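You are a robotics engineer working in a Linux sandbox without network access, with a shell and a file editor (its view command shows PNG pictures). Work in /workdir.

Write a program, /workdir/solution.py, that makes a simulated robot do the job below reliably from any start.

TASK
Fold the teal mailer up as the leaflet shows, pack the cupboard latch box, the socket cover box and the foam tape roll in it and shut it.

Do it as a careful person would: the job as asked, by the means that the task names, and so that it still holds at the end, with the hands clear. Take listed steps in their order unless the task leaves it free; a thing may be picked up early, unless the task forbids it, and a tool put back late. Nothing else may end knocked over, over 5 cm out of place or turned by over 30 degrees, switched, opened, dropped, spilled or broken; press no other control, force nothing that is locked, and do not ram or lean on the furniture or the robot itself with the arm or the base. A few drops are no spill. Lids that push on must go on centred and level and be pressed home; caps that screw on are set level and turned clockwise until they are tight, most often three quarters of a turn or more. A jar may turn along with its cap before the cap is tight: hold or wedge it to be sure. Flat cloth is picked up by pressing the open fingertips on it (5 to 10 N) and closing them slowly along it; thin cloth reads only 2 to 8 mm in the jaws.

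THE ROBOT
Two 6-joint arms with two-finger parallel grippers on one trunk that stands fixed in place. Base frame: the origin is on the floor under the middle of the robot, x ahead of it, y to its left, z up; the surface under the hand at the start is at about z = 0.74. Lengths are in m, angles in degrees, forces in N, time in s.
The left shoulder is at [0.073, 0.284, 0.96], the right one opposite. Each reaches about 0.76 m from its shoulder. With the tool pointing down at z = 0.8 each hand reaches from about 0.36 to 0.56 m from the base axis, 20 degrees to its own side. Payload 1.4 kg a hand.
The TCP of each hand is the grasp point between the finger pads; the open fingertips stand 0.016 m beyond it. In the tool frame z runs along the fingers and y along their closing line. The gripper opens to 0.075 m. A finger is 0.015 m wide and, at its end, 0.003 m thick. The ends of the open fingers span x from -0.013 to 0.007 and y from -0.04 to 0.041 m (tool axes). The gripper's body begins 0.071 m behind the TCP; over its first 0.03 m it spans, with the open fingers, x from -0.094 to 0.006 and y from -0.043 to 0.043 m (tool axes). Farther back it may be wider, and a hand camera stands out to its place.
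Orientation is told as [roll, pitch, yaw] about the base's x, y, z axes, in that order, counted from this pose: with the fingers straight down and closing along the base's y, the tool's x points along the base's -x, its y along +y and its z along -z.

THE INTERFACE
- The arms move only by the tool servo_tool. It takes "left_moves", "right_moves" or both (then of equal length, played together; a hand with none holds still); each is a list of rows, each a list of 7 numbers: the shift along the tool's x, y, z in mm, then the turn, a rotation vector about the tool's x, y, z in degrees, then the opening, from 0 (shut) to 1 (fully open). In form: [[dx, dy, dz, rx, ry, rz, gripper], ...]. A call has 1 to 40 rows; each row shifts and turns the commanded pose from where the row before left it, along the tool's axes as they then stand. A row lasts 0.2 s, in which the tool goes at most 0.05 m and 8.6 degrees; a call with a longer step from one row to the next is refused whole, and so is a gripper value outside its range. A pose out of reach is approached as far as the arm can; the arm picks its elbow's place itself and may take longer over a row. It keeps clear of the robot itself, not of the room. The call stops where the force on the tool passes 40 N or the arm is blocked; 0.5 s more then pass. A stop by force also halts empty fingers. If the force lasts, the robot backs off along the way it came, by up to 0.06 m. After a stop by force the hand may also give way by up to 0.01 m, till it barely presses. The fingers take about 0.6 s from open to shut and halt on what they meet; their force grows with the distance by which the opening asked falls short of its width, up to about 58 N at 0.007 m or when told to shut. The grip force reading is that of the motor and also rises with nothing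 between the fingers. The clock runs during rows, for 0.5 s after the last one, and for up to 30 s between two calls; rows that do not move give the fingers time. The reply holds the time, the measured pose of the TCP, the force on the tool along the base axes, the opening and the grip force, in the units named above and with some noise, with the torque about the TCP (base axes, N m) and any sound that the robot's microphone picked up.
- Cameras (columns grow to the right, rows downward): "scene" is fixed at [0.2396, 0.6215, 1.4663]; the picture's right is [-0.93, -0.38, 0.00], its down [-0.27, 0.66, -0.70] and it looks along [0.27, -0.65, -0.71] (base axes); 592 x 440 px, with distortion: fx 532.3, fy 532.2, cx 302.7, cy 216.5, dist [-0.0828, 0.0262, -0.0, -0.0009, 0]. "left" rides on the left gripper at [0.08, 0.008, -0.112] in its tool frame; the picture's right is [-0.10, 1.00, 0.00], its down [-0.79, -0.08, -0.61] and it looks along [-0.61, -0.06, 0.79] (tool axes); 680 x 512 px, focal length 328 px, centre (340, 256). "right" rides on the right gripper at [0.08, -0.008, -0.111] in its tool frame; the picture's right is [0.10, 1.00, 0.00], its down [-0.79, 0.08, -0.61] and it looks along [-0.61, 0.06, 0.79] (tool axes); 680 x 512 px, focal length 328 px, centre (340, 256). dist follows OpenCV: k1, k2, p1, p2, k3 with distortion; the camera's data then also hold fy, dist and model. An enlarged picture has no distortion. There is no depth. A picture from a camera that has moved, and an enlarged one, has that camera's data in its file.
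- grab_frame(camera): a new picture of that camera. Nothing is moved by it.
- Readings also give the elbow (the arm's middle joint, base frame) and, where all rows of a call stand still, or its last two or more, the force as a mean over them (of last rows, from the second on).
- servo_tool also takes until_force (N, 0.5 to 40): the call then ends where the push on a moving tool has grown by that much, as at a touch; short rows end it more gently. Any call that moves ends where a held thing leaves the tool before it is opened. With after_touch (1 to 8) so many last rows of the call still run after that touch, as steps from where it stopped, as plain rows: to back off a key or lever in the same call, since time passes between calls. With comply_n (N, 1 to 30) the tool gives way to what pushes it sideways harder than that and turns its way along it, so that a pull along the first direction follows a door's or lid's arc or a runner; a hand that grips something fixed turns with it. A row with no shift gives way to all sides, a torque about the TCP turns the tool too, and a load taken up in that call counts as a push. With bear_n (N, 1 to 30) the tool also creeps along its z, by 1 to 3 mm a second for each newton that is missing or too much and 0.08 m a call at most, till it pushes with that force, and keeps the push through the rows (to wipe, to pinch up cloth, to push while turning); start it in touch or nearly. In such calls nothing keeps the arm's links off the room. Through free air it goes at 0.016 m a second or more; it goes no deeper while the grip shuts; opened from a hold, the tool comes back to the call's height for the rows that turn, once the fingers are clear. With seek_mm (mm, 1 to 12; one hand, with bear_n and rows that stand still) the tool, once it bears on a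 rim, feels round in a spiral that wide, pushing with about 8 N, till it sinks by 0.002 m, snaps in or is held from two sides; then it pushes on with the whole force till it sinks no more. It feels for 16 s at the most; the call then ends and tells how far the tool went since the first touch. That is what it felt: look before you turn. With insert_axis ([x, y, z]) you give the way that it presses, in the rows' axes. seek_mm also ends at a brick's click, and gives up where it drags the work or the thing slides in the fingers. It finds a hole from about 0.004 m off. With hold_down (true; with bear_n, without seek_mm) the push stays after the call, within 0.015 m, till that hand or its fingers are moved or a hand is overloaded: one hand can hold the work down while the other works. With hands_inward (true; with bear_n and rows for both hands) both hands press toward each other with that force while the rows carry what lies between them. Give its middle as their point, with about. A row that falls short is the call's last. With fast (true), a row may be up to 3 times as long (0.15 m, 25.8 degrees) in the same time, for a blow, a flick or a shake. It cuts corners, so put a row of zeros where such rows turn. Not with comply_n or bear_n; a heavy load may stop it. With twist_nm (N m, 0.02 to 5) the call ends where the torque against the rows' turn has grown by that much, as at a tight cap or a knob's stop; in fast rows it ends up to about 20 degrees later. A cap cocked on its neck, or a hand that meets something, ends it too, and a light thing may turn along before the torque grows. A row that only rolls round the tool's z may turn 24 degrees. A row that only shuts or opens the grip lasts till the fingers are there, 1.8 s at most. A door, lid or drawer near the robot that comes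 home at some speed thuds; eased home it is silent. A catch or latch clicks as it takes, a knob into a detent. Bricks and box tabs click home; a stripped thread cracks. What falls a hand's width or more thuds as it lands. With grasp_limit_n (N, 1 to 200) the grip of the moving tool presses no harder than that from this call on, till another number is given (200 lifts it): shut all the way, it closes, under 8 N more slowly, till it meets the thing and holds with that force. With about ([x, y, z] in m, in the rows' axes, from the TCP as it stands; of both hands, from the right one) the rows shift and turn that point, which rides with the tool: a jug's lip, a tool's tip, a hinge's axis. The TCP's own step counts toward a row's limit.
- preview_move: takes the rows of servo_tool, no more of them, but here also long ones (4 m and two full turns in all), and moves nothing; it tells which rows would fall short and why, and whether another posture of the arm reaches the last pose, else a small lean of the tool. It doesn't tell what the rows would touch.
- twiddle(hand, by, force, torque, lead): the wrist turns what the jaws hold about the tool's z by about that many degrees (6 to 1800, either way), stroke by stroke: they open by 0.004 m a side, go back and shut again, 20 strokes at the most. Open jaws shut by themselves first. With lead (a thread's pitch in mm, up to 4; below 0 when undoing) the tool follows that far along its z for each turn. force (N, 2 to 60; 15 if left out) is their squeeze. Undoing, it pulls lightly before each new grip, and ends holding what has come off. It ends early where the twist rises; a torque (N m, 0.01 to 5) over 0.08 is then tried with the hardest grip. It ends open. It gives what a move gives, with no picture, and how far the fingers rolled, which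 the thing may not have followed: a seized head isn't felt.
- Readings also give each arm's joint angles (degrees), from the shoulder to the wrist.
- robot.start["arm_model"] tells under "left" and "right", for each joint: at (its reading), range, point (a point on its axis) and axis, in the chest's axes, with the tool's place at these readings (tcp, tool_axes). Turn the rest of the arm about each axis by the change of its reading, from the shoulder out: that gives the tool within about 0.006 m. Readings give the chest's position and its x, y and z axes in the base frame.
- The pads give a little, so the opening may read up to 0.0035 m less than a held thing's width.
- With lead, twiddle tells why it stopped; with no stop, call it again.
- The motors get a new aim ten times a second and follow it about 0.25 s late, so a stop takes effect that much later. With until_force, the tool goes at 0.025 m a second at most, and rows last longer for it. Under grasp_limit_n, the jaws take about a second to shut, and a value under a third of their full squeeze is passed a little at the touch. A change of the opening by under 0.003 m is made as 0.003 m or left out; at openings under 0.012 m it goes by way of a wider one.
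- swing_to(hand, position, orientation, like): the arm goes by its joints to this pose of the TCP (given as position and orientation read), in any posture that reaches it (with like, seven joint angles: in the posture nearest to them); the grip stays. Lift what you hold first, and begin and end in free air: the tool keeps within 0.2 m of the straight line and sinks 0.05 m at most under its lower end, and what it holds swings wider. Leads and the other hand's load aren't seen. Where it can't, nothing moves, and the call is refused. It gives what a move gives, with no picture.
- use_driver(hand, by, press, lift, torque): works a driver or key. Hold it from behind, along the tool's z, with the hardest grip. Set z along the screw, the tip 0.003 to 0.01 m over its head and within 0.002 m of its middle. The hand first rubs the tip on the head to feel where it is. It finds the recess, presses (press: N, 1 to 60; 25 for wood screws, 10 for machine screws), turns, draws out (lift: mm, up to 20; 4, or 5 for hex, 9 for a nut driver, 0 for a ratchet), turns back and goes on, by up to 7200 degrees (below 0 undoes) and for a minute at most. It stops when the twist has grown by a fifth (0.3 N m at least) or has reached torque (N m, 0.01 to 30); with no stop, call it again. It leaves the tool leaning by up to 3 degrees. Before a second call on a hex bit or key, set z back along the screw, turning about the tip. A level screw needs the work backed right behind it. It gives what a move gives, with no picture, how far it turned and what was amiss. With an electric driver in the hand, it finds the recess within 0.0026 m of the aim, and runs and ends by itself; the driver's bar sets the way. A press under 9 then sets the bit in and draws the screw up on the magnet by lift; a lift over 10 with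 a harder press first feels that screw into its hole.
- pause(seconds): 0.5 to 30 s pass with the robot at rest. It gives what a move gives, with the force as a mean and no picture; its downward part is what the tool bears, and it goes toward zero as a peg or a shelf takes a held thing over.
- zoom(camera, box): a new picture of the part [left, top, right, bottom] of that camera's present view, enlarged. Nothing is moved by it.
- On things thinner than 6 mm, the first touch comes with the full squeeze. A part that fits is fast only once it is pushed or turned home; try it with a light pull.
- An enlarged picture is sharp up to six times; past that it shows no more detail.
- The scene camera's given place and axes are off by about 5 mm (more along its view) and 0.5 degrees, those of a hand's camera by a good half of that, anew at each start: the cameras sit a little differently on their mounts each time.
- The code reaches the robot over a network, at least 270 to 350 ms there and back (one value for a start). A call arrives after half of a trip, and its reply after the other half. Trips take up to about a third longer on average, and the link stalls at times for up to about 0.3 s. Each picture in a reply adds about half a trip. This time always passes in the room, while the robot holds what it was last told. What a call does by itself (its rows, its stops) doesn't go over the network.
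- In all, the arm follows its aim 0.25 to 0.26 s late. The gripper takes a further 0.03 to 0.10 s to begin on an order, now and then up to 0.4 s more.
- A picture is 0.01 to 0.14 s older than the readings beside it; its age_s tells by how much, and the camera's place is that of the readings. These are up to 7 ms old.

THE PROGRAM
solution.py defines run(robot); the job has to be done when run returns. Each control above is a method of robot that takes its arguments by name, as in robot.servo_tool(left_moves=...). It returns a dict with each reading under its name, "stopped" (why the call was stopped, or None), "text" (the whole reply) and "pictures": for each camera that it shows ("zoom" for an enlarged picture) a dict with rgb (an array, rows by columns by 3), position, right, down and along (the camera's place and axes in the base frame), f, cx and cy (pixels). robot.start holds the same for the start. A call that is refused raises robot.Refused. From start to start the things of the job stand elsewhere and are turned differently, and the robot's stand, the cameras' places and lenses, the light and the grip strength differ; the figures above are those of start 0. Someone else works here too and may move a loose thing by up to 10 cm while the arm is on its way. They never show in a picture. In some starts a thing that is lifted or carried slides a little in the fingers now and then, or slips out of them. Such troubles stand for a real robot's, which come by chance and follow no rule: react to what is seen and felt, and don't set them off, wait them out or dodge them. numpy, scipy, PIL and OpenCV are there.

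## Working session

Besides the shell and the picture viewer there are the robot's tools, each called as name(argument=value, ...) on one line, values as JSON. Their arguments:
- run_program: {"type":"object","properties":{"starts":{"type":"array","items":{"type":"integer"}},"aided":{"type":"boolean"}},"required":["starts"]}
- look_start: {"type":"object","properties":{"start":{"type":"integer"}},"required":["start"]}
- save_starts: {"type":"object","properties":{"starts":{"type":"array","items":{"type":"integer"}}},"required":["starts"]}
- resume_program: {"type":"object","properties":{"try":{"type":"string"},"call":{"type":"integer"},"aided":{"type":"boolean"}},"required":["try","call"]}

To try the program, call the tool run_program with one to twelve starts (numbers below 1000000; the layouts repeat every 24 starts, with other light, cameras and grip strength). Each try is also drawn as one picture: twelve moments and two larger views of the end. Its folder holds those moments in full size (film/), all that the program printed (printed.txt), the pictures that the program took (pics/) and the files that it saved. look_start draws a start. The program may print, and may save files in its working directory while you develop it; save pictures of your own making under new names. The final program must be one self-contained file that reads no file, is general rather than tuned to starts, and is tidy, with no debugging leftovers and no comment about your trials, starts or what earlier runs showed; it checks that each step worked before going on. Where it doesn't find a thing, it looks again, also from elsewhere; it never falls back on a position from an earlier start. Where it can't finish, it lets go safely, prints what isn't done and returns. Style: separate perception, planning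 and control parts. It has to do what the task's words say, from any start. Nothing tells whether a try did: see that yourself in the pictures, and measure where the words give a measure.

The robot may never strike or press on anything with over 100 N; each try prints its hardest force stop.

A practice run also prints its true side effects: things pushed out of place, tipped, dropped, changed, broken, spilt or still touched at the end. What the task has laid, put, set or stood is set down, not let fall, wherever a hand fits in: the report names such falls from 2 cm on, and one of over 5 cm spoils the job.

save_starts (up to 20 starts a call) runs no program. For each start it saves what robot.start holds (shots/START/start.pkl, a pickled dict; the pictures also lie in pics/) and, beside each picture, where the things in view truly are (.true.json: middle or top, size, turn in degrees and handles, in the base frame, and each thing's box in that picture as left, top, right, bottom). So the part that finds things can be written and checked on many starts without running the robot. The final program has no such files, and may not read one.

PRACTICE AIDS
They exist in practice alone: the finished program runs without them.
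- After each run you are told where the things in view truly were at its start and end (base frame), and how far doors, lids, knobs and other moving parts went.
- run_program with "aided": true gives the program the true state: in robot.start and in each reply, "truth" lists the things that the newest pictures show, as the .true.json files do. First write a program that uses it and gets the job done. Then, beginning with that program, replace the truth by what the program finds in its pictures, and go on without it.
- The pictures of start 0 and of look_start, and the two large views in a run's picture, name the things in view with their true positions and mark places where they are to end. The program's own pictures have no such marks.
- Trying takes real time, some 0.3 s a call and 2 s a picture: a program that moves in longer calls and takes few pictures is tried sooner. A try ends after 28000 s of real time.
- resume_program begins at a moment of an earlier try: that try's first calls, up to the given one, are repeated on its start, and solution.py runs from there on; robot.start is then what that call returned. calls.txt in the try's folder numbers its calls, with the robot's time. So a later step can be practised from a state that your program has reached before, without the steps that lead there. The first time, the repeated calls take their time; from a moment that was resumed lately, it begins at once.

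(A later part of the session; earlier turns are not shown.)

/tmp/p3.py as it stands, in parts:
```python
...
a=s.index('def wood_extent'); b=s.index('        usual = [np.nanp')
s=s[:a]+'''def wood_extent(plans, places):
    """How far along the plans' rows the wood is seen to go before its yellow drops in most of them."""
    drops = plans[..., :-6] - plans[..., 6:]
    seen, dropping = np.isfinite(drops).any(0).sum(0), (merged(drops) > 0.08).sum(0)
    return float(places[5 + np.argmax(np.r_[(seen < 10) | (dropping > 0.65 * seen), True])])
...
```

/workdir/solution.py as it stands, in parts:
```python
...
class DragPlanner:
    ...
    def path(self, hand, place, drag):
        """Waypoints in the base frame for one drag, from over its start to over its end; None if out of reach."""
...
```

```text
truly, at the start (base frame, m): teal mailer middle [0.444, -0.109, 0.741], turned -37.0 degrees; cupboard latch box middle [0.356, 0.271, 0.749], turned 126.0 degrees; teal mailer inside top [0.446, -0.105, 0.743], turned -37.0 degrees; socket cover box middle [0.597, -0.399, 0.748], turned -68.0 degrees; foam tape roll middle [0.366, -0.325, 0.748], turned 133.0 degrees; teal mailer left inner wall middle [0.277, 0.018, 0.741], turned to 0.0 degrees (shut 90.0, open 0.0); teal mailer left wall top middle [0.308, -0.006, 0.741], turned to 0.0 degrees (shut 90.0, open 0.0); teal mailer left outer wall middle [0.34, -0.03, 0.741], turned to -0.0 degrees (shut 90.0, open 0.0); teal mailer front wall middle [0.389, -0.18, 0.741], turned to 0.0 degrees (shut 90.0, open 0.0); teal mailer right front ear middle [0.481, -0.248, 0.741], turned to -0.0 degrees (shut 90.0, open 0.0); teal mailer left back ear middle [0.406, 0.031, 0.741], turned to 0.0 degrees (shut 90.0, open 0.0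); teal mailer left front ear middle [0.299, -0.111, 0.741], turned to -0.0 degrees (shut 90.0, open 0.0); teal mailer left lid wing middle [0.464, 0.1, 0.741], turned to 0.0 degrees (shut 90.0, open 0.0); teal mailer right outer wall middle [0.547, -0.187, 0.741], turned to -0.0 degrees (shut 90.0, open 0.0); teal mailer right wall top middle [0.579, -0.211, 0.741], turned to 0.0 degrees (shut 90.0, open 0.0); teal mailer back wall middle [0.498, -0.036, 0.741], turned to -0.0 degrees (shut 90.0, open 0.0)
truly, at the end (base frame, m): teal mailer middle [0.398, 0.007, 0.741], turned -87.0 degrees; socket cover box middle [0.399, 0.009, 0.769], turned 93.0 degrees; foam tape roll middle [0.399, 0.005, 0.786], turned -134.0 degrees; teal mailer left wall top middle [0.394, 0.097, 0.815], turned to 89.9 degrees (shut 90.0, open 0.0); teal mailer right wall top middle [0.403, -0.083, 0.814], turned to 92.3 degrees (shut 90.0, open 0.0); teal mailer left outer wall middle [0.394, 0.1, 0.778], turned to 89.6 degrees (shut 90.0, open 0.0); teal mailer left front ear middle [0.364, 0.095, 0.777], turned to 90.0 degrees (shut 90.0, open 0.0); teal mailer left inner wall middle [0.394, 0.093, 0.779], turned to 89.5 degrees (shut 90.0, open 0.0); teal mailer left lid wing middle [0.397, 0.085, 0.786], turned to 98.8 degrees (shut 90.0, open 0.0); teal mailer right front ear middle [0.372, -0.085, 0.777], turned to 89.5 degrees (shut 90.0, open 0.0); teal mailer right outer wall middle [0.403, -0.087, 0.778], turned to 89.6 degrees (shut 90.0, open 0.0); teal mailer right inner wall middle [0.403, -0.079, 0.778], turned to 87.1 degrees (shut 90.0, open 0.0); teal mailer right lid wing middle [0.404, -0.07, 0.786], turned to 99.5 degrees (shut 90.0, open 0.0); teal mailer lid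 middle [0.399, 0.007, 0.812], turned to 91.4 degrees (shut 90.0, open 0.0); teal mailer front wall middle [0.344, 0.004, 0.778], turned to 89.5 degrees (shut 90.0, open 0.0); teal mailer tuck flap middle [0.347, 0.004, 0.777], turned to 88.2 degrees (shut 90.0, open 0.0)
truly, parts that move: teal mailer left inner wall turns from 90 (shut) to 0 (open) degrees: 0 at the start, -0.2 to 110.9 on the way, 89.5 at the end; teal mailer left wall top turns from 90 (shut) to 0 (open) degrees: 0 at the start, -0.2 to 91 on the way, 89.9 at the end; teal mailer left outer wall turns from 90 (shut) to 0 (open) degrees: -0 at the start, -0 to 90.3 on the way, 89.6 at the end; teal mailer front wall turns from 90 (shut) to 0 (open) degrees: 0 at the start, 0 to 147.6 on the way, 89.5 at the end; teal mailer right front ear turns from 90 (shut) to 0 (open) degrees: -0 at the start, -25.8 to 161.6 on the way, 89.5 at the end; teal mailer left back ear turns from 90 (shut) to 0 (open) degrees: 0 at the start, -22.1 to 165.5 on the way, 90 at the end; teal mailer left front ear turns from 90 (shut) to 0 (open) degrees: -0 at the start, -25.8 to 165.3 on the way, 90 at the end; teal mailer left lid wing turns from 90 (shut) to 0 (open) degrees: 0 at the start, -1 to 167.5 on the way, 98.8 at the end
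The mailer is folded, packed and shut.

start 187: the program ran to its end; ended at 1295 s after 824 calls; force stops 2, the hardest at 40 N; side effects: none; picture: runs/086_start187/film.png
truly, at the start (base frame, m): teal mailer middle [0.366, -0.061, 0.741], turned -89.0 degrees; cupboard latch box middle [0.443, 0.407, 0.749], turned 26.0 degrees; teal mailer inside top [0.37, -0.061, 0.743], turned -89.0 degrees; socket cover box middle [0.634, -0.245, 0.748], turned -51.0 degrees; foam tape roll middle [0.496, -0.354, 0.748], turned -69.0 degrees; teal mailer right inner wall middle [0.37, -0.27, 0.741], turned to 0.0 degrees (shut 90.0, open 0.0); teal mailer right wall top middle [0.369, -0.231, 0.741], turned to 0.0 degrees (shut 90.0, open 0.0); teal mailer right outer wall middle [0.368, -0.191, 0.741], turned to -0.0 degrees (shut 90.0, open 0.0); teal mailer right back ear middle [0.457, -0.173, 0.741], turned to 0.0 degrees (shut 90.0, open 0.0); teal mailer right front ear middle [0.279, -0.177, 0.741], turned to -0.0 degrees (shut 90.0, open 0.0); teal mailer left front ear middle [0.275, 0.051, 0.741], turned to -0.0 degrees (shut 90.0, open 0.0); teal mailer left outer wall middle [0.364, 0.069, 0.741], turned to -0.0 degrees (shut 90.0, open 0.0); teal mailer left wall top middle [0.363, 0.109, 0.741], turned to 0.0 degrees (shut 90.0, open 0.0); teal mailer front wall middle [0.276, -0.063, 0.741], turned to -0.0 degrees (shut 90.0, open 0.0); teal mailer left inner wall middle [0.363, 0.148, 0.741], turned to 0.0 degrees (shut 90.0, open 0.0); teal mailer right lid wing middle [0.547, -0.167, 0.741], turned to 0.0 degrees (shut 90.0, open 0.0)
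truly, at the end (base frame, m): teal mailer middle [0.404, -0.002, 0.741], turned -87.0 degrees; socket cover box middle [0.404, -0.002, 0.769], turned 90.0 degrees; foam tape roll middle [0.405, 0.0, 0.786], turned 24.0 degrees; teal mailer left wall top middle [0.4, 0.088, 0.815], turned to 88.7 degrees (shut 90.0, open 0.0); teal mailer right wall top middle [0.408, -0.092, 0.815], turned to 89.7 degrees (shut 90.0, open 0.0); teal mailer right front ear middle [0.378, -0.094, 0.777], turned to 89.5 degrees (shut 90.0, open 0.0); teal mailer left outer wall middle [0.399, 0.091, 0.778], turned to 89.6 degrees (shut 90.0, open 0.0); teal mailer left front ear middle [0.369, 0.086, 0.777], turned to 90.0 degrees (shut 90.0, open 0.0); teal mailer right outer wall middle [0.408, -0.096, 0.778], turned to 89.6 degrees (shut 90.0, open 0.0); teal mailer right inner wall middle [0.408, -0.089, 0.779], turned to 89.7 degrees (shut 90.0, open 0.0); teal mailer left lid wing middle [0.402, 0.076, 0.786], turned to 98.5 degrees (shut 90.0, open 0.0); teal mailer right lid wing middle [0.41, -0.08, 0.786], turned to 98.6 degrees (shut 90.0, open 0.0); teal mailer lid middle [0.404, -0.002, 0.812], turned to 91.4 degrees (shut 90.0, open 0.0); teal mailer front wall middle [0.349, -0.005, 0.778], turned to 89.4 degrees (shut 90.0, open 0.0); teal mailer tuck flap middle [0.352, -0.005, 0.777], turned to 88.2 degrees (shut 90.0, open 0.0); teal mailer back wall middle [0.457, 0.0, 0.778], turned to 91.0 degrees (shut 90.0, open 0.0)
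truly, parts that move: teal mailer right inner wall turns from 90 (shut) to 0 (open) degrees: 0 at the start, -0.1 to 109.6 on the way, 89.7 at the end; teal mailer right wall top turns from 90 (shut) to 0 (open) degrees: 0 at the start, -0.2 to 91 on the way, 89.7 at the end; teal mailer right outer wall turns from 90 (shut) to 0 (open) degrees: -0 at the start, -0 to 90 on the way, 89.6 at the end; teal mailer right back ear turns from 90 (shut) to 0 (open) degrees: 0 at the start, -22.4 to 157.3 on the way, 89.5 at the end; teal mailer right front ear turns from 90 (shut) to 0 (open) degrees: -0 at the start, -21.6 to 164.6 on the way, 89.5 at the end; teal mailer left front ear turns from 90 (shut) to 0 (open) degrees: -0 at the start, -21.6 to 165.7 on the way, 90 at the end; teal mailer left outer wall turns from 90 (shut) to 0 (open) degrees: -0 at the start, -0 to 90.3 on the way, 89.6 at the end; teal mailer left wall top turns from 90 (shut) to 0 (open) degrees: 0 at the start, -0.1 to 89.9 on the way, 88.7 at the end
The mailer is folded, packed and shut.

start 188: the program ran to its end; ended at 1165 s after 759 calls; force stops 0; side effects: none; picture: runs/086_start188/film.png
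truly, at the start (base frame, m): teal mailer middle [0.362, -0.197, 0.741], turned -69.0 degrees; cupboard latch box middle [0.358, 0.239, 0.749], turned -91.0 degrees; teal mailer inside top [0.365, -0.196, 0.743], turned -69.0 degrees; socket cover box middle [0.318, -0.466, 0.748], turned -160.0 degrees; foam tape roll middle [0.447, -0.497, 0.748], turned -101.0 degrees; teal mailer left inner wall middle [0.288, -0.002, 0.741], turned to 0.0 degrees (shut 90.0, open 0.0); teal mailer left wall top middle [0.302, -0.038, 0.741], turned to 0.0 degrees (shut 90.0, open 0.0); teal mailer left outer wall middle [0.316, -0.076, 0.741], turned to -0.0 degrees (shut 90.0, open 0.0); teal mailer left front ear middle [0.238, -0.122, 0.741], turned to -0.0 degrees (shut 90.0, open 0.0); teal mailer left back ear middle [0.405, -0.059, 0.741], turned to 0.0 degrees (shut 90.0, open 0.0); teal mailer front wall middle [0.277, -0.229, 0.741], turned to -0.0 degrees (shut 90.0, open 0.0); teal mailer right front ear middle [0.319, -0.335, 0.741], turned to -0.0 degrees (shut 90.0, open 0.0); teal mailer right outer wall middle [0.408, -0.319, 0.741], turned to -0.0 degrees (shut 90.0, open 0.0); teal mailer right wall top middle [0.422, -0.356, 0.741], turned to 0.0 degrees (shut 90.0, open 0.0); teal mailer left lid wing middle [0.49, -0.032, 0.741], turned to 0.0 degrees (shut 90.0, open 0.0); teal mailer back wall middle [0.446, -0.165, 0.741], turned to -0.0 degrees (shut 90.0, open 0.0)
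truly, at the end (base frame, m): teal mailer middle [0.416, -0.001, 0.741], turned -86.0 degrees; cupboard latch box middle [0.414, 0.001, 0.752], turned 92.0 degrees; socket cover box middle [0.414, -0.001, 0.769], turned -84.0 degrees; foam tape roll middle [0.417, 0.0, 0.786], turned -7.0 degrees; teal mailer left wall top middle [0.41, 0.089, 0.815], turned to 88.1 degrees (shut 90.0, open 0.0); teal mailer right wall top middle [0.422, -0.091, 0.815], turned to 90.0 degrees (shut 90.0, open 0.0); teal mailer right front ear middle [0.391, -0.092, 0.777], turned to 89.7 degrees (shut 90.0, open 0.0); teal mailer right outer wall middle [0.422, -0.094, 0.778], turned to 89.6 degrees (shut 90.0, open 0.0); teal mailer left front ear middle [0.38, 0.087, 0.777], turned to 89.5 degrees (shut 90.0, open 0.0); teal mailer left outer wall middle [0.41, 0.093, 0.778], turned to 89.6 degrees (shut 90.0, open 0.0); teal mailer right inner wall middle [0.421, -0.087, 0.779], turned to 89.5 degrees (shut 90.0, open 0.0); teal mailer left lid wing middle [0.413, 0.078, 0.785], turned to 97.2 degrees (shut 90.0, open 0.0); teal mailer right lid wing middle [0.423, -0.078, 0.785], turned to 98.4 degrees (shut 90.0, open 0.0); teal mailer right back ear middle [0.451, -0.089, 0.776], turned to 89.7 degrees (shut 90.0, open 0.0); teal mailer lid middle [0.416, -0.001, 0.812], turned to 91.5 degrees (shut 90.0, open 0.0); teal mailer front wall middle [0.362, -0.004, 0.778], turned to 89.3 degrees (shut 90.0, open 0.0)
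truly, parts that move: teal mailer left inner wall turns from 90 (shut) to 0 (open) degrees: 0 at the start, -0.4 to 107.3 on the way, 91.3 at the end; teal mailer left wall top turns from 90 (shut) to 0 (open) degrees: 0 at the start, -0.6 to 89.8 on the way, 88.1 at the end; teal mailer left outer wall turns from 90 (shut) to 0 (open) degrees: -0 at the start, -0.1 to 90 on the way, 89.6 at the end; teal mailer left front ear turns from 90 (shut) to 0 (open) degrees: -0 at the start, -19.6 to 166 on the way, 89.5 at the end; teal mailer left back ear turns from 90 (shut) to 0 (open) degrees: 0 at the start, -20 to 157 on the way, 89.5 at the end; teal mailer front wall turns from 90 (shut) to 0 (open) degrees: -0 at the start, -0 to 145.3 on the way, 89.3 at the end; teal mailer right front ear turns from 90 (shut) to 0 (open) degrees: -0 at the start, -19.6 to 164.3 on the way, 89.7 at the end; teal mailer right outer wall turns from 90 (shut) to 0 (open) degrees: -0 at the start, -0 to 90.3 on the way, 89.6 at the end
The mailer is folded, packed and shut.

start 189: the program ran to its end; ended at 1283 s after 776 calls; force stops 0; side effects: none; picture: runs/086_start189/film.png
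truly, at the start (base frame, m): teal mailer middle [0.361, -0.027, 0.741], turned -92.0 degrees; cupboard latch box middle [0.329, 0.377, 0.749], turned -160.0 degrees; teal mailer inside top [0.365, -0.027, 0.743], turned -92.0 degrees; socket cover box middle [0.497, -0.34, 0.748], turned -46.0 degrees; foam tape roll middle [0.24, -0.242, 0.748], turned -127.0 degrees; teal mailer right wall top middle [0.355, -0.197, 0.741], turned to 0.0 degrees (shut 90.0, open 0.0); teal mailer right outer wall middle [0.356, -0.157, 0.741], turned to -0.0 degrees (shut 90.0, open 0.0); teal mailer right inner wall middle [0.354, -0.236, 0.741], turned to 0.0 degrees (shut 90.0, open 0.0); teal mailer right front ear middle [0.268, -0.138, 0.741], turned to -0.0 degrees (shut 90.0, open 0.0); teal mailer right back ear middle [0.446, -0.144, 0.741], turned to 0.0 degrees (shut 90.0, open 0.0); teal mailer left front ear middle [0.276, 0.09, 0.741], turned to -0.0 degrees (shut 90.0, open 0.0); teal mailer front wall middle [0.271, -0.024, 0.741], turned to -0.0 degrees (shut 90.0, open 0.0); teal mailer left outer wall middle [0.366, 0.103, 0.741], turned to -0.0 degrees (shut 90.0, open 0.0); teal mailer back wall middle [0.452, -0.03, 0.741], turned to -0.0 degrees (shut 90.0, open 0.0); teal mailer left wall top middle [0.367, 0.143, 0.741], turned to 0.0 degrees (shut 90.0, open 0.0); teal mailer right lid wing middle [0.536, -0.142, 0.741], turned to 0.0 degrees (shut 90.0, open 0.0)
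truly, at the end (base frame, m): teal mailer middle [0.413, 0.005, 0.741], turned -89.0 degrees; cupboard latch box middle [0.416, 0.008, 0.752], turned 90.0 degrees; socket cover box middle [0.413, 0.003, 0.769], turned 92.0 degrees; foam tape roll middle [0.414, 0.004, 0.786], turned 84.0 degrees; teal mailer left wall top middle [0.411, 0.095, 0.815], turned to 88.9 degrees (shut 90.0, open 0.0); teal mailer right wall top middle [0.415, -0.085, 0.815], turned to 88.8 degrees (shut 90.0, open 0.0); teal mailer left front ear middle [0.381, 0.094, 0.777], turned to 90.0 degrees (shut 90.0, open 0.0); teal mailer left outer wall middle [0.411, 0.098, 0.778], turned to 89.7 degrees (shut 90.0, open 0.0); teal mailer right front ear middle [0.385, -0.086, 0.777], turned to 89.5 degrees (shut 90.0, open 0.0); teal mailer left lid wing middle [0.413, 0.083, 0.785], turned to 97.8 degrees (shut 90.0, open 0.0); teal mailer right outer wall middle [0.415, -0.089, 0.778], turned to 89.6 degrees (shut 90.0, open 0.0); teal mailer right inner wall middle [0.415, -0.081, 0.779], turned to 90.6 degrees (shut 90.0, open 0.0); teal mailer right lid wing middle [0.417, -0.074, 0.785], turned to 96.0 degrees (shut 90.0, open 0.0); teal mailer right back ear middle [0.445, -0.084, 0.776], turned to 89.5 degrees (shut 90.0, open 0.0); teal mailer lid middle [0.413, 0.005, 0.812], turned to 91.5 degrees (shut 90.0, open 0.0); teal mailer front wall middle [0.359, 0.004, 0.778], turned to 89.4 degrees (shut 90.0, open 0.0)
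truly, parts that move: teal mailer right wall top turns from 90 (shut) to 0 (open) degrees: 0 at the start, -0.1 to 89.7 on the way, 88.8 at the end; teal mailer right outer wall turns from 90 (shut) to 0 (open) degrees: -0 at the start, -0 to 90.3 on the way, 89.6 at the end; teal mailer right inner wall turns from 90 (shut) to 0 (open) degrees: 0 at the start, 0 to 110.1 on the way, 90.6 at the end; teal mailer right front ear turns from 90 (shut) to 0 (open) degrees: -0 at the start, -18 to 165.1 on the way, 89.5 at the end; teal mailer right back ear turns from 90 (shut) to 0 (open) degrees: 0 at the start, -20.3 to 166.2 on the way, 89.5 at the end; teal mailer left front ear turns from 90 (shut) to 0 (open) degrees: -0 at the start, -18 to 164.1 on the way, 90 at the end; teal mailer front wall turns from 90 (shut) to 0 (open) degrees: -0 at the start, -0 to 144.7 on the way, 89.4 at the end; teal mailer left outer wall turns from 90 (shut) to 0 (open) degrees: -0 at the start, -0 to 90.3 on the way, 89.7 at the end
The mailer is folded, packed and shut.
```

```bash
cd /workdir; cmp solution.py runs/086_start178/solution.py && echo "solution.py is the tested file"; cp solution.py /tmp/final_086.py; python3 dev/lint.py; grep -n "print(\|open(\|truth\|pickle\|import " solution.py; cat runs/086_start*/printed.txt | sort | uniq -c
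python3 - <<'EOF'
import glob,os
from PIL import Image,ImageDraw
rows=[]
for s in (182,184,185,186,187):
    fs=sorted(glob.glob(f'runs/086_start{s}/pics/*.png'),key=lambda f:int(os.path.basename(f).split('_')[0]))
    print(s,' '.join(os.path.basename(f)[:-4].replace('_left','l').replace('_right','r').replace('_zoom','z') for f in fs[-44:]))
EOF
```

```text
solution.py is the tested file
unused run
2770 lines; {100: 249, 110: 126, 120: 0, 125: 0, 130: 0, 135: 0, 140: 0}
1:import copy
2:from contextlib import suppress
3:from itertools import islice, product, takewhile
4:from typing import NamedTuple
6:import cv2
7:import numpy as np
8:from scipy.ndimage import gaussian_filter, map_coordinates
9:from scipy.optimize import least_squares
10:from scipy.spatial import cKDTree
11:from scipy.spatial.transform import Rotation
2764:                print(f"Stopped: {trouble}. Not done: {'; '.join(what for what, _ in steps[index:])}.")
2766:        print("The mailer is folded, packed and shut.")
     12 The mailer is folded, packed and shut.
182 556l 557z 560l 568l 575r 582r 583z 596r 597z 622r 623z 633l 637l 646l 647z 658l 661r 665r 677r 678z 688r 692r 696r 706r 707z 717r 720r 726l 727z 759l 760z 763l 771l 772z 775l 789r 797r 798z 808l 815r 816z 843r 844z 847r
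184 544z 552l 560r 567r 568z 580r 581z 607r 608z 618l 622l 631l 632z 642l 645r 649r 661r 662z 672r 675r 679r 684r 688r 698r 699z 709r 712r 718l 719z 749l 750z 753l 761l 762z 765l 779r 787r 788z 798l 805r 806z 833r 834z 837r
185 534z 541l 549r 556r 557z 569r 570z 596r 597z 607l 610l 614l 623l 624z 634l 637r 641r 653r 654z 664r 668r 672r 682r 683z 693r 697r 703l 704z 734l 735z 738l 741l 749l 750z 753l 767r 775r 776z 786l 793r 794z 821r 822z 825r
186 532l 540r 547r 548z 560r 561z 592r 594z 605l 609l 618l 619z 629l 633r 637r 648r 649z 659r 662r 666r 676r 677z 687r 690r 696l 697z 727l 728z 731l 734l 742l 743z 747l 760r 761z 769r 770z 773r 784l 791r 792z 818r 819z 822r
187 590l 597r 605r 606z 618r 619z 642r 643z 652l 656l 666l 667z 677l 680r 684r 695r 696z 707r 710r 714r 723r 724z 734r 737r 744l 745z 776l 777z 781l 782z 791l 792z 795l 798l 811r 819r 820z 831l 838r 839z 842r 871r 872z 875r
```

View /workdir/runs/086_start187/film.png

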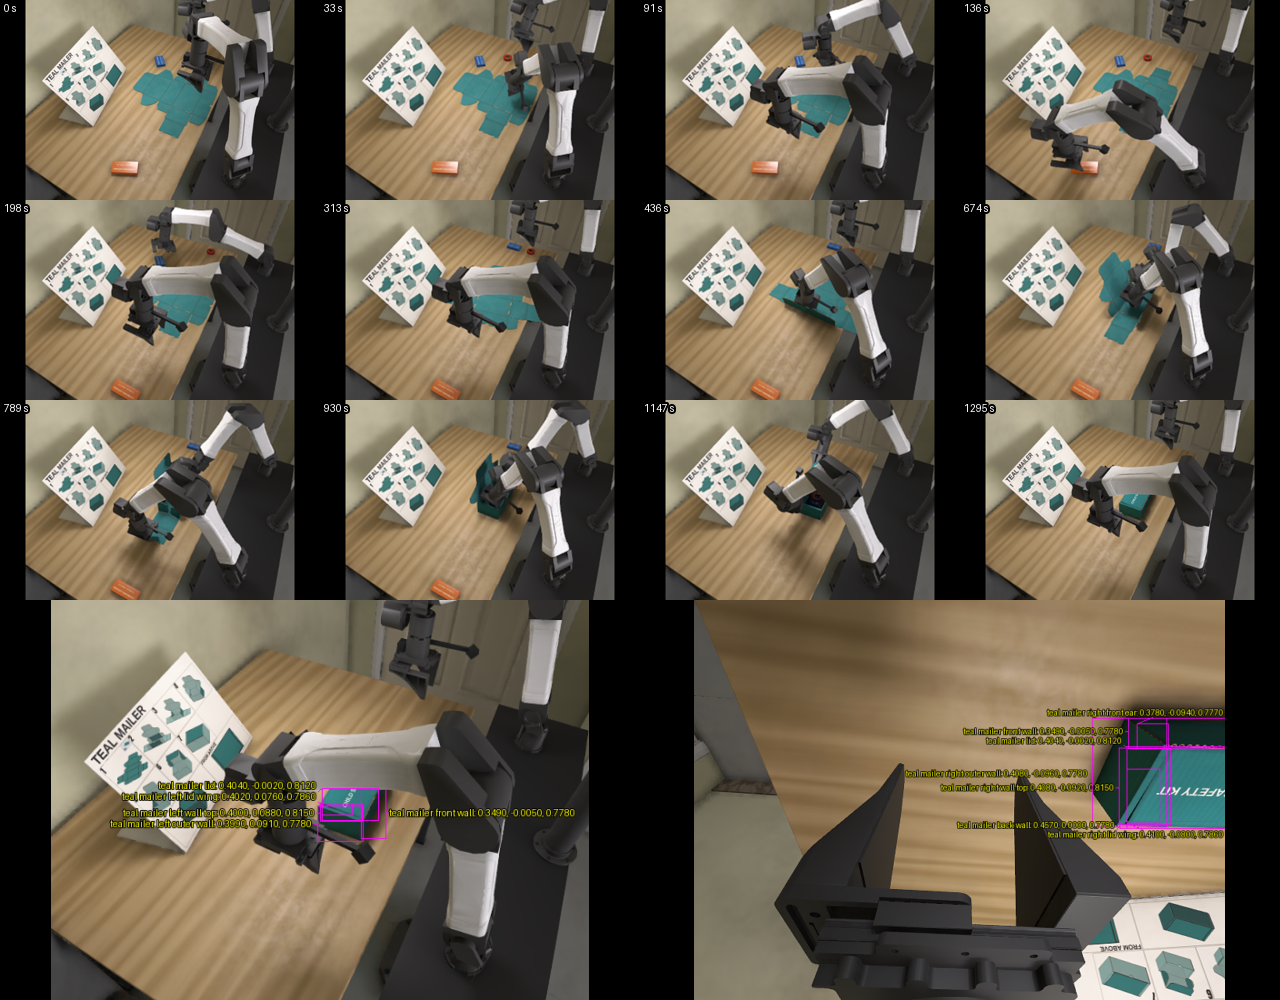

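```bash
cd /workdir; python3 - <<'EOF'
import glob,os
from PIL import Image,ImageDraw
def sheet(files,cols,w,h,name):
    out=Image.new('RGB',(w*cols,h*((len(files)+cols-1)//cols)))
    for k,f in enumerate(files):
        i=Image.open(f).convert('RGB').resize((w,h),Image.LANCZOS).point(lambda v:int(255*(v/255)**0.65))
        ImageDraw.Draw(i).text((3,3),f.split('/')[1][4:]+' '+os.path.basename(f)[:-4],fill='yellow'); out.paste(i,(w*(k%cols),h*(k//cols)))
    out.save(name)
P={182:(658,717),184:(642,709),185:(634,693),186:(629,687),187:(677,734)}
sheet([glob.glob(f'runs/086_start{s}/pics/{n[j]}_*.png')[0] for j in (0,1) for s,n in P.items()],5,340,256,'dev/a.png')
last=lambda s:sorted(glob.glob(f'runs/086_start{s}/pics/*.png'),key=lambda f:int(os.path.basename(f).split('_')[0]))[-1]
sheet([last(s) for s in range(178,190)],4,374,282,'dev/b.png')
EOF
```

```text
(no output)
```

View /workdir/dev/a.png

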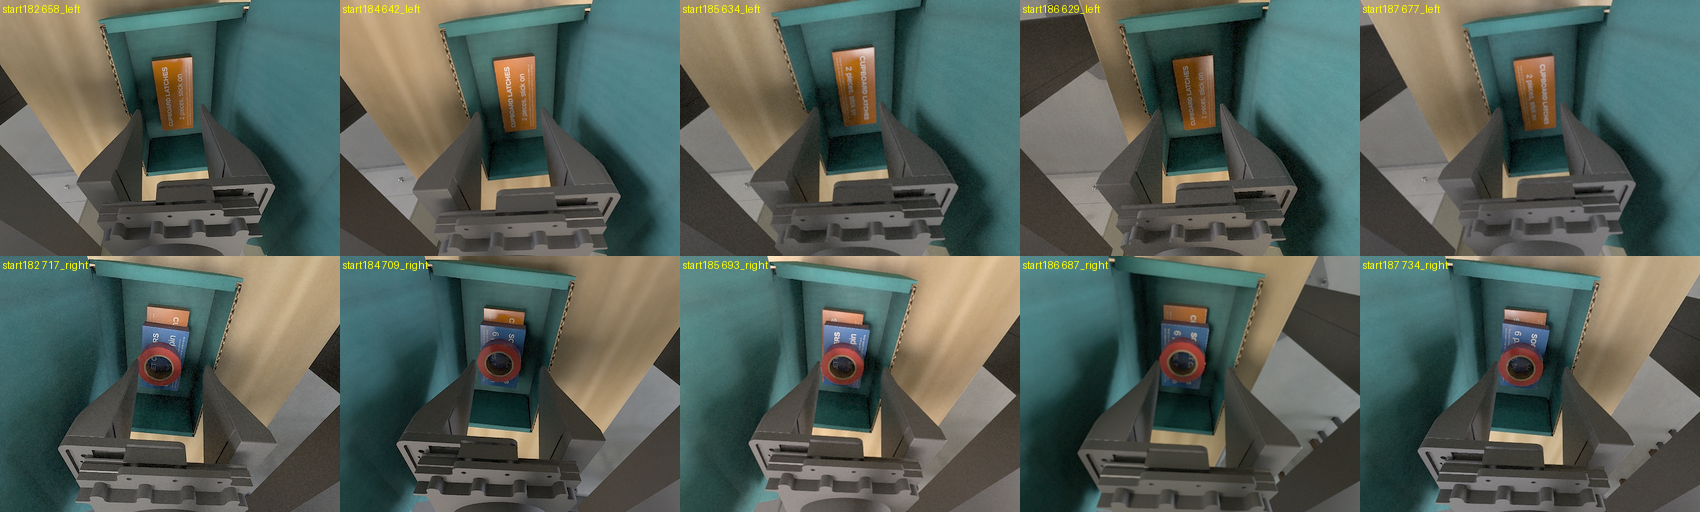

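View /workdir/dev/b.png

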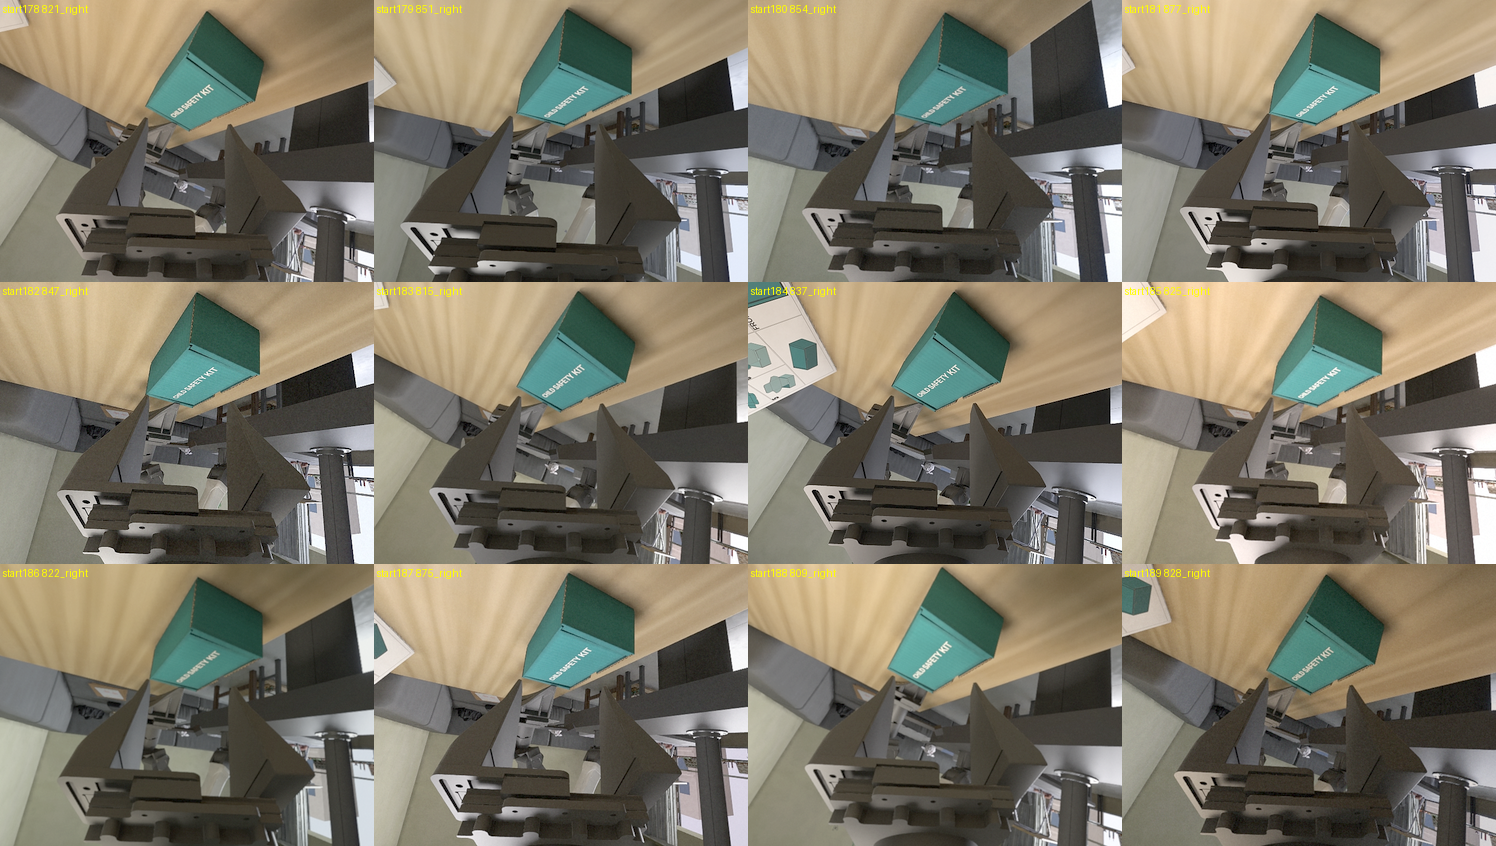

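run_program(starts=[190,191,192,193,194,195,196,197,198,199,200,201])

```text
start 190: the program ran to its end; ended at 1202 s after 768 calls; force stops 2, the hardest at 40 N; side effects: none; picture: runs/087_start190/film.png
truly, at the start (base frame, m): teal mailer middle [0.428, -0.055, 0.741], turned -47.0 degrees; cupboard latch box middle [0.392, 0.286, 0.749], turned 95.0 degrees; teal mailer inside top [0.43, -0.052, 0.743], turned -47.0 degrees; socket cover box middle [0.444, -0.342, 0.748], turned -27.0 degrees; foam tape roll middle [0.332, -0.235, 0.748], turned 61.0 degrees; teal mailer left wall top middle [0.311, 0.068, 0.741], turned to 0.0 degrees (shut 90.0, open 0.0); teal mailer left inner wall middle [0.284, 0.097, 0.741], turned to 0.0 degrees (shut 90.0, open 0.0); teal mailer left outer wall middle [0.338, 0.039, 0.741], turned to -0.0 degrees (shut 90.0, open 0.0); teal mailer left back ear middle [0.414, 0.089, 0.741], turned to 0.0 degrees (shut 90.0, open 0.0); teal mailer left front ear middle [0.284, -0.033, 0.741], turned to -0.0 degrees (shut 90.0, open 0.0); teal mailer left lid wing middle [0.482, 0.147, 0.741], turned to 0.0 degrees (shut 90.0, open 0.0); teal mailer front wall middle [0.362, -0.117, 0.741], turned to 0.0 degrees (shut 90.0, open 0.0); teal mailer right front ear middle [0.441, -0.199, 0.741], turned to -0.0 degrees (shut 90.0, open 0.0); teal mailer back wall middle [0.493, 0.008, 0.741], turned to -0.0 degrees (shut 90.0, open 0.0); teal mailer lid middle [0.558, 0.069, 0.741], turned to -0.0 degrees (shut 90.0, open 0.0); teal mailer right outer wall middle [0.517, -0.149, 0.741], turned to -0.0 degrees (shut 90.0, open 0.0)
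truly, at the end (base frame, m): teal mailer middle [0.404, 0.001, 0.741], turned -90.0 degrees; cupboard latch box middle [0.404, 0.0, 0.752], turned -91.0 degrees; socket cover box middle [0.406, 0.003, 0.769], turned 90.0 degrees; foam tape roll middle [0.406, 0.003, 0.786], turned 120.0 degrees; teal mailer left wall top middle [0.404, 0.091, 0.814], turned to 93.5 degrees (shut 90.0, open 0.0); teal mailer right wall top middle [0.404, -0.089, 0.815], turned to 89.1 degrees (shut 90.0, open 0.0); teal mailer left front ear middle [0.374, 0.091, 0.777], turned to 90.0 degrees (shut 90.0, open 0.0); teal mailer left outer wall middle [0.404, 0.095, 0.778], turned to 89.7 degrees (shut 90.0, open 0.0); teal mailer right front ear middle [0.374, -0.089, 0.777], turned to 89.5 degrees (shut 90.0, open 0.0); teal mailer right outer wall middle [0.404, -0.092, 0.778], turned to 89.6 degrees (shut 90.0, open 0.0); teal mailer left inner wall middle [0.404, 0.088, 0.778], turned to 86.0 degrees (shut 90.0, open 0.0); teal mailer right inner wall middle [0.404, -0.085, 0.779], turned to 90.3 degrees (shut 90.0, open 0.0); teal mailer left lid wing middle [0.406, 0.079, 0.786], turned to 98.0 degrees (shut 90.0, open 0.0); teal mailer right lid wing middle [0.406, -0.077, 0.786], turned to 99.0 degrees (shut 90.0, open 0.0); teal mailer lid middle [0.404, 0.001, 0.812], turned to 91.4 degrees (shut 90.0, open 0.0); teal mailer front wall middle [0.35, 0.001, 0.778], turned to 89.4 degrees (shut 90.0, open 0.0)
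truly, parts that move: teal mailer left wall top turns from 90 (shut) to 0 (open) degrees: 0 at the start, 0 to 94.8 on the way, 93.5 at the end; teal mailer left inner wall turns from 90 (shut) to 0 (open) degrees: 0 at the start, 0 to 110 on the way, 86 at the end; teal mailer left outer wall turns from 90 (shut) to 0 (open) degrees: -0 at the start, -0 to 90.4 on the way, 89.7 at the end; teal mailer left back ear turns from 90 (shut) to 0 (open) degrees: 0 at the start, -18.6 to 165.4 on the way, 89.6 at the end; teal mailer left front ear turns from 90 (shut) to 0 (open) degrees: -0 at the start, -24.3 to 165.4 on the way, 90 at the end; teal mailer left lid wing turns from 90 (shut) to 0 (open) degrees: 0 at the start, -0.1 to 165.3 on the way, 98 at the end; teal mailer front wall turns from 90 (shut) to 0 (open) degrees: 0 at the start, 0 to 147.1 on the way, 89.4 at the end; teal mailer right front ear turns from 90 (shut) to 0 (open) degrees: -0 at the start, -24.3 to 163.4 on the way, 89.5 at the end
The mailer is folded, packed and shut.

start 191: the program ran to its end; ended at 1227 s after 773 calls; force stops 0; side effects: none; picture: runs/087_start191/film.png
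truly, at the start (base frame, m): teal mailer middle [0.397, -0.02, 0.741], turned -88.0 degrees; cupboard latch box middle [0.389, 0.371, 0.749], turned -125.0 degrees; teal mailer inside top [0.401, -0.02, 0.743], turned -88.0 degrees; socket cover box middle [0.255, -0.246, 0.748], turned 110.0 degrees; foam tape roll middle [0.523, -0.362, 0.748], turned 160.0 degrees; teal mailer right front ear middle [0.312, -0.137, 0.741], turned to -0.0 degrees (shut 90.0, open 0.0); teal mailer left front ear middle [0.305, 0.091, 0.741], turned to -0.0 degrees (shut 90.0, open 0.0); teal mailer front wall middle [0.307, -0.023, 0.741], turned to 0.0 degrees (shut 90.0, open 0.0); teal mailer right outer wall middle [0.402, -0.15, 0.741], turned to -0.0 degrees (shut 90.0, open 0.0); teal mailer right wall top middle [0.403, -0.19, 0.741], turned to 0.0 degrees (shut 90.0, open 0.0); teal mailer right inner wall middle [0.404, -0.229, 0.741], turned to 0.0 degrees (shut 90.0, open 0.0); teal mailer left outer wall middle [0.393, 0.109, 0.741], turned to -0.0 degrees (shut 90.0, open 0.0); teal mailer left wall top middle [0.392, 0.149, 0.741], turned to 0.0 degrees (shut 90.0, open 0.0); teal mailer left inner wall middle [0.391, 0.188, 0.741], turned to 0.0 degrees (shut 90.0, open 0.0); teal mailer right back ear middle [0.49, -0.132, 0.741], turned to 0.0 degrees (shut 90.0, open 0.0); teal mailer left back ear middle [0.483, 0.096, 0.741], turned to 0.0 degrees (shut 90.0, open 0.0)
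truly, at the end (base frame, m): teal mailer middle [0.396, -0.001, 0.741], turned -90.0 degrees; socket cover box middle [0.394, -0.002, 0.769], turned -89.0 degrees; foam tape roll middle [0.392, -0.001, 0.786], turned -111.0 degrees; teal mailer right wall top middle [0.396, -0.092, 0.815], turned to 89.0 degrees (shut 90.0, open 0.0); teal mailer left wall top middle [0.396, 0.089, 0.815], turned to 88.0 degrees (shut 90.0, open 0.0); teal mailer right outer wall middle [0.396, -0.095, 0.778], turned to 89.6 degrees (shut 90.0, open 0.0); teal mailer left front ear middle [0.366, 0.089, 0.777], turned to 90.0 degrees (shut 90.0, open 0.0); teal mailer left outer wall middle [0.396, 0.092, 0.778], turned to 89.7 degrees (shut 90.0, open 0.0); teal mailer right inner wall middle [0.396, -0.088, 0.779], turned to 90.4 degrees (shut 90.0, open 0.0); teal mailer right lid wing middle [0.398, -0.08, 0.786], turned to 97.3 degrees (shut 90.0, open 0.0); teal mailer left lid wing middle [0.399, 0.077, 0.786], turned to 97.7 degrees (shut 90.0, open 0.0); teal mailer lid middle [0.397, -0.001, 0.812], turned to 91.4 degrees (shut 90.0, open 0.0); teal mailer front wall middle [0.342, -0.001, 0.778], turned to 89.4 degrees (shut 90.0, open 0.0); teal mailer tuck flap middle [0.345, -0.001, 0.777], turned to 88.2 degrees (shut 90.0, open 0.0); teal mailer back wall middle [0.449, -0.002, 0.778], turned to 90.9 degrees (shut 90.0, open 0.0)
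truly, parts that move: teal mailer right front ear turns from 90 (shut) to 0 (open) degrees: -0 at the start, -10.9 to 165.4 on the way, 89.7 at the end; teal mailer left front ear turns from 90 (shut) to 0 (open) degrees: -0 at the start, -25.4 to 166.6 on the way, 90 at the end; teal mailer front wall turns from 90 (shut) to 0 (open) degrees: 0 at the start, 0 to 147.5 on the way, 89.4 at the end; teal mailer right outer wall turns from 90 (shut) to 0 (open) degrees: -0 at the start, -0 to 90 on the way, 89.6 at the end; teal mailer right wall top turns from 90 (shut) to 0 (open) degrees: 0 at the start, 0 to 90 on the way, 89 at the end; teal mailer right inner wall turns from 90 (shut) to 0 (open) degrees: 0 at the start, -0.1 to 107.2 on the way, 90.4 at the end; teal mailer left outer wall turns from 90 (shut) to 0 (open) degrees: -0 at the start, -0 to 90.3 on the way, 89.7 at the end; teal mailer left wall top turns from 90 (shut) to 0 (open) degrees: 0 at the start, -0.1 to 89.8 on the way, 88 at the end
The mailer is folded, packed and shut.

start 192: the program ran to its end; ended at 1233 s after 791 calls; force stops 1, the hardest at 40 N; side effects: none; picture: runs/087_start192/film.png
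truly, at the start (base frame, m): teal mailer middle [0.33, -0.142, 0.741], turned -84.0 degrees; cupboard latch box middle [0.353, 0.232, 0.749], turned -51.0 degrees; teal mailer inside top [0.334, -0.141, 0.743], turned -84.0 degrees; socket cover box middle [0.511, -0.332, 0.748], turned -111.0 degrees; foam tape roll middle [0.357, -0.535, 0.748], turned -3.0 degrees; teal mailer left front ear middle [0.228, -0.039, 0.741], turned to -0.0 degrees (shut 90.0, open 0.0); teal mailer left outer wall middle [0.315, -0.013, 0.741], turned to -0.0 degrees (shut 90.0, open 0.0); teal mailer left wall top middle [0.31, 0.027, 0.741], turned to 0.0 degrees (shut 90.0, open 0.0); teal mailer front wall middle [0.24, -0.152, 0.741], turned to 0.0 degrees (shut 90.0, open 0.0); teal mailer left inner wall middle [0.306, 0.066, 0.741], turned to 0.0 degrees (shut 90.0, open 0.0); teal mailer left back ear middle [0.405, -0.019, 0.741], turned to 0.0 degrees (shut 90.0, open 0.0); teal mailer right front ear middle [0.254, -0.265, 0.741], turned to -0.0 degrees (shut 90.0, open 0.0); teal mailer back wall middle [0.42, -0.132, 0.741], turned to -0.0 degrees (shut 90.0, open 0.0); teal mailer right wall top middle [0.349, -0.311, 0.741], turned to 0.0 degrees (shut 90.0, open 0.0); teal mailer right outer wall middle [0.344, -0.271, 0.741], turned to -0.0 degrees (shut 90.0, open 0.0); teal mailer right inner wall middle [0.353, -0.35, 0.741], turned to 0.0 degrees (shut 90.0, open 0.0)
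truly, at the end (base frame, m): teal mailer middle [0.4, 0.0, 0.741], turned -90.0 degrees; cupboard latch box middle [0.401, -0.004, 0.752], turned -91.0 degrees; socket cover box middle [0.402, 0.001, 0.769], turned 90.0 degrees; foam tape roll middle [0.403, 0.0, 0.786], turned 86.0 degrees; teal mailer left wall top middle [0.401, 0.09, 0.815], turned to 89.9 degrees (shut 90.0, open 0.0); teal mailer right wall top middle [0.4, -0.09, 0.815], turned to 89.7 degrees (shut 90.0, open 0.0); teal mailer left front ear middle [0.37, 0.09, 0.777], turned to 90.0 degrees (shut 90.0, open 0.0); teal mailer left outer wall middle [0.401, 0.093, 0.778], turned to 89.6 degrees (shut 90.0, open 0.0); teal mailer right front ear middle [0.37, -0.09, 0.777], turned to 89.5 degrees (shut 90.0, open 0.0); teal mailer right outer wall middle [0.4, -0.094, 0.778], turned to 89.6 degrees (shut 90.0, open 0.0); teal mailer right inner wall middle [0.4, -0.087, 0.779], turned to 89.7 degrees (shut 90.0, open 0.0); teal mailer left lid wing middle [0.403, 0.078, 0.786], turned to 98.2 degrees (shut 90.0, open 0.0); teal mailer right lid wing middle [0.402, -0.079, 0.786], turned to 97.9 degrees (shut 90.0, open 0.0); teal mailer lid middle [0.401, 0.0, 0.812], turned to 91.4 degrees (shut 90.0, open 0.0); teal mailer front wall middle [0.346, 0.0, 0.778], turned to 89.4 degrees (shut 90.0, open 0.0); teal mailer tuck flap middle [0.349, 0.0, 0.777], turned to 88.2 degrees (shut 90.0, open 0.0)
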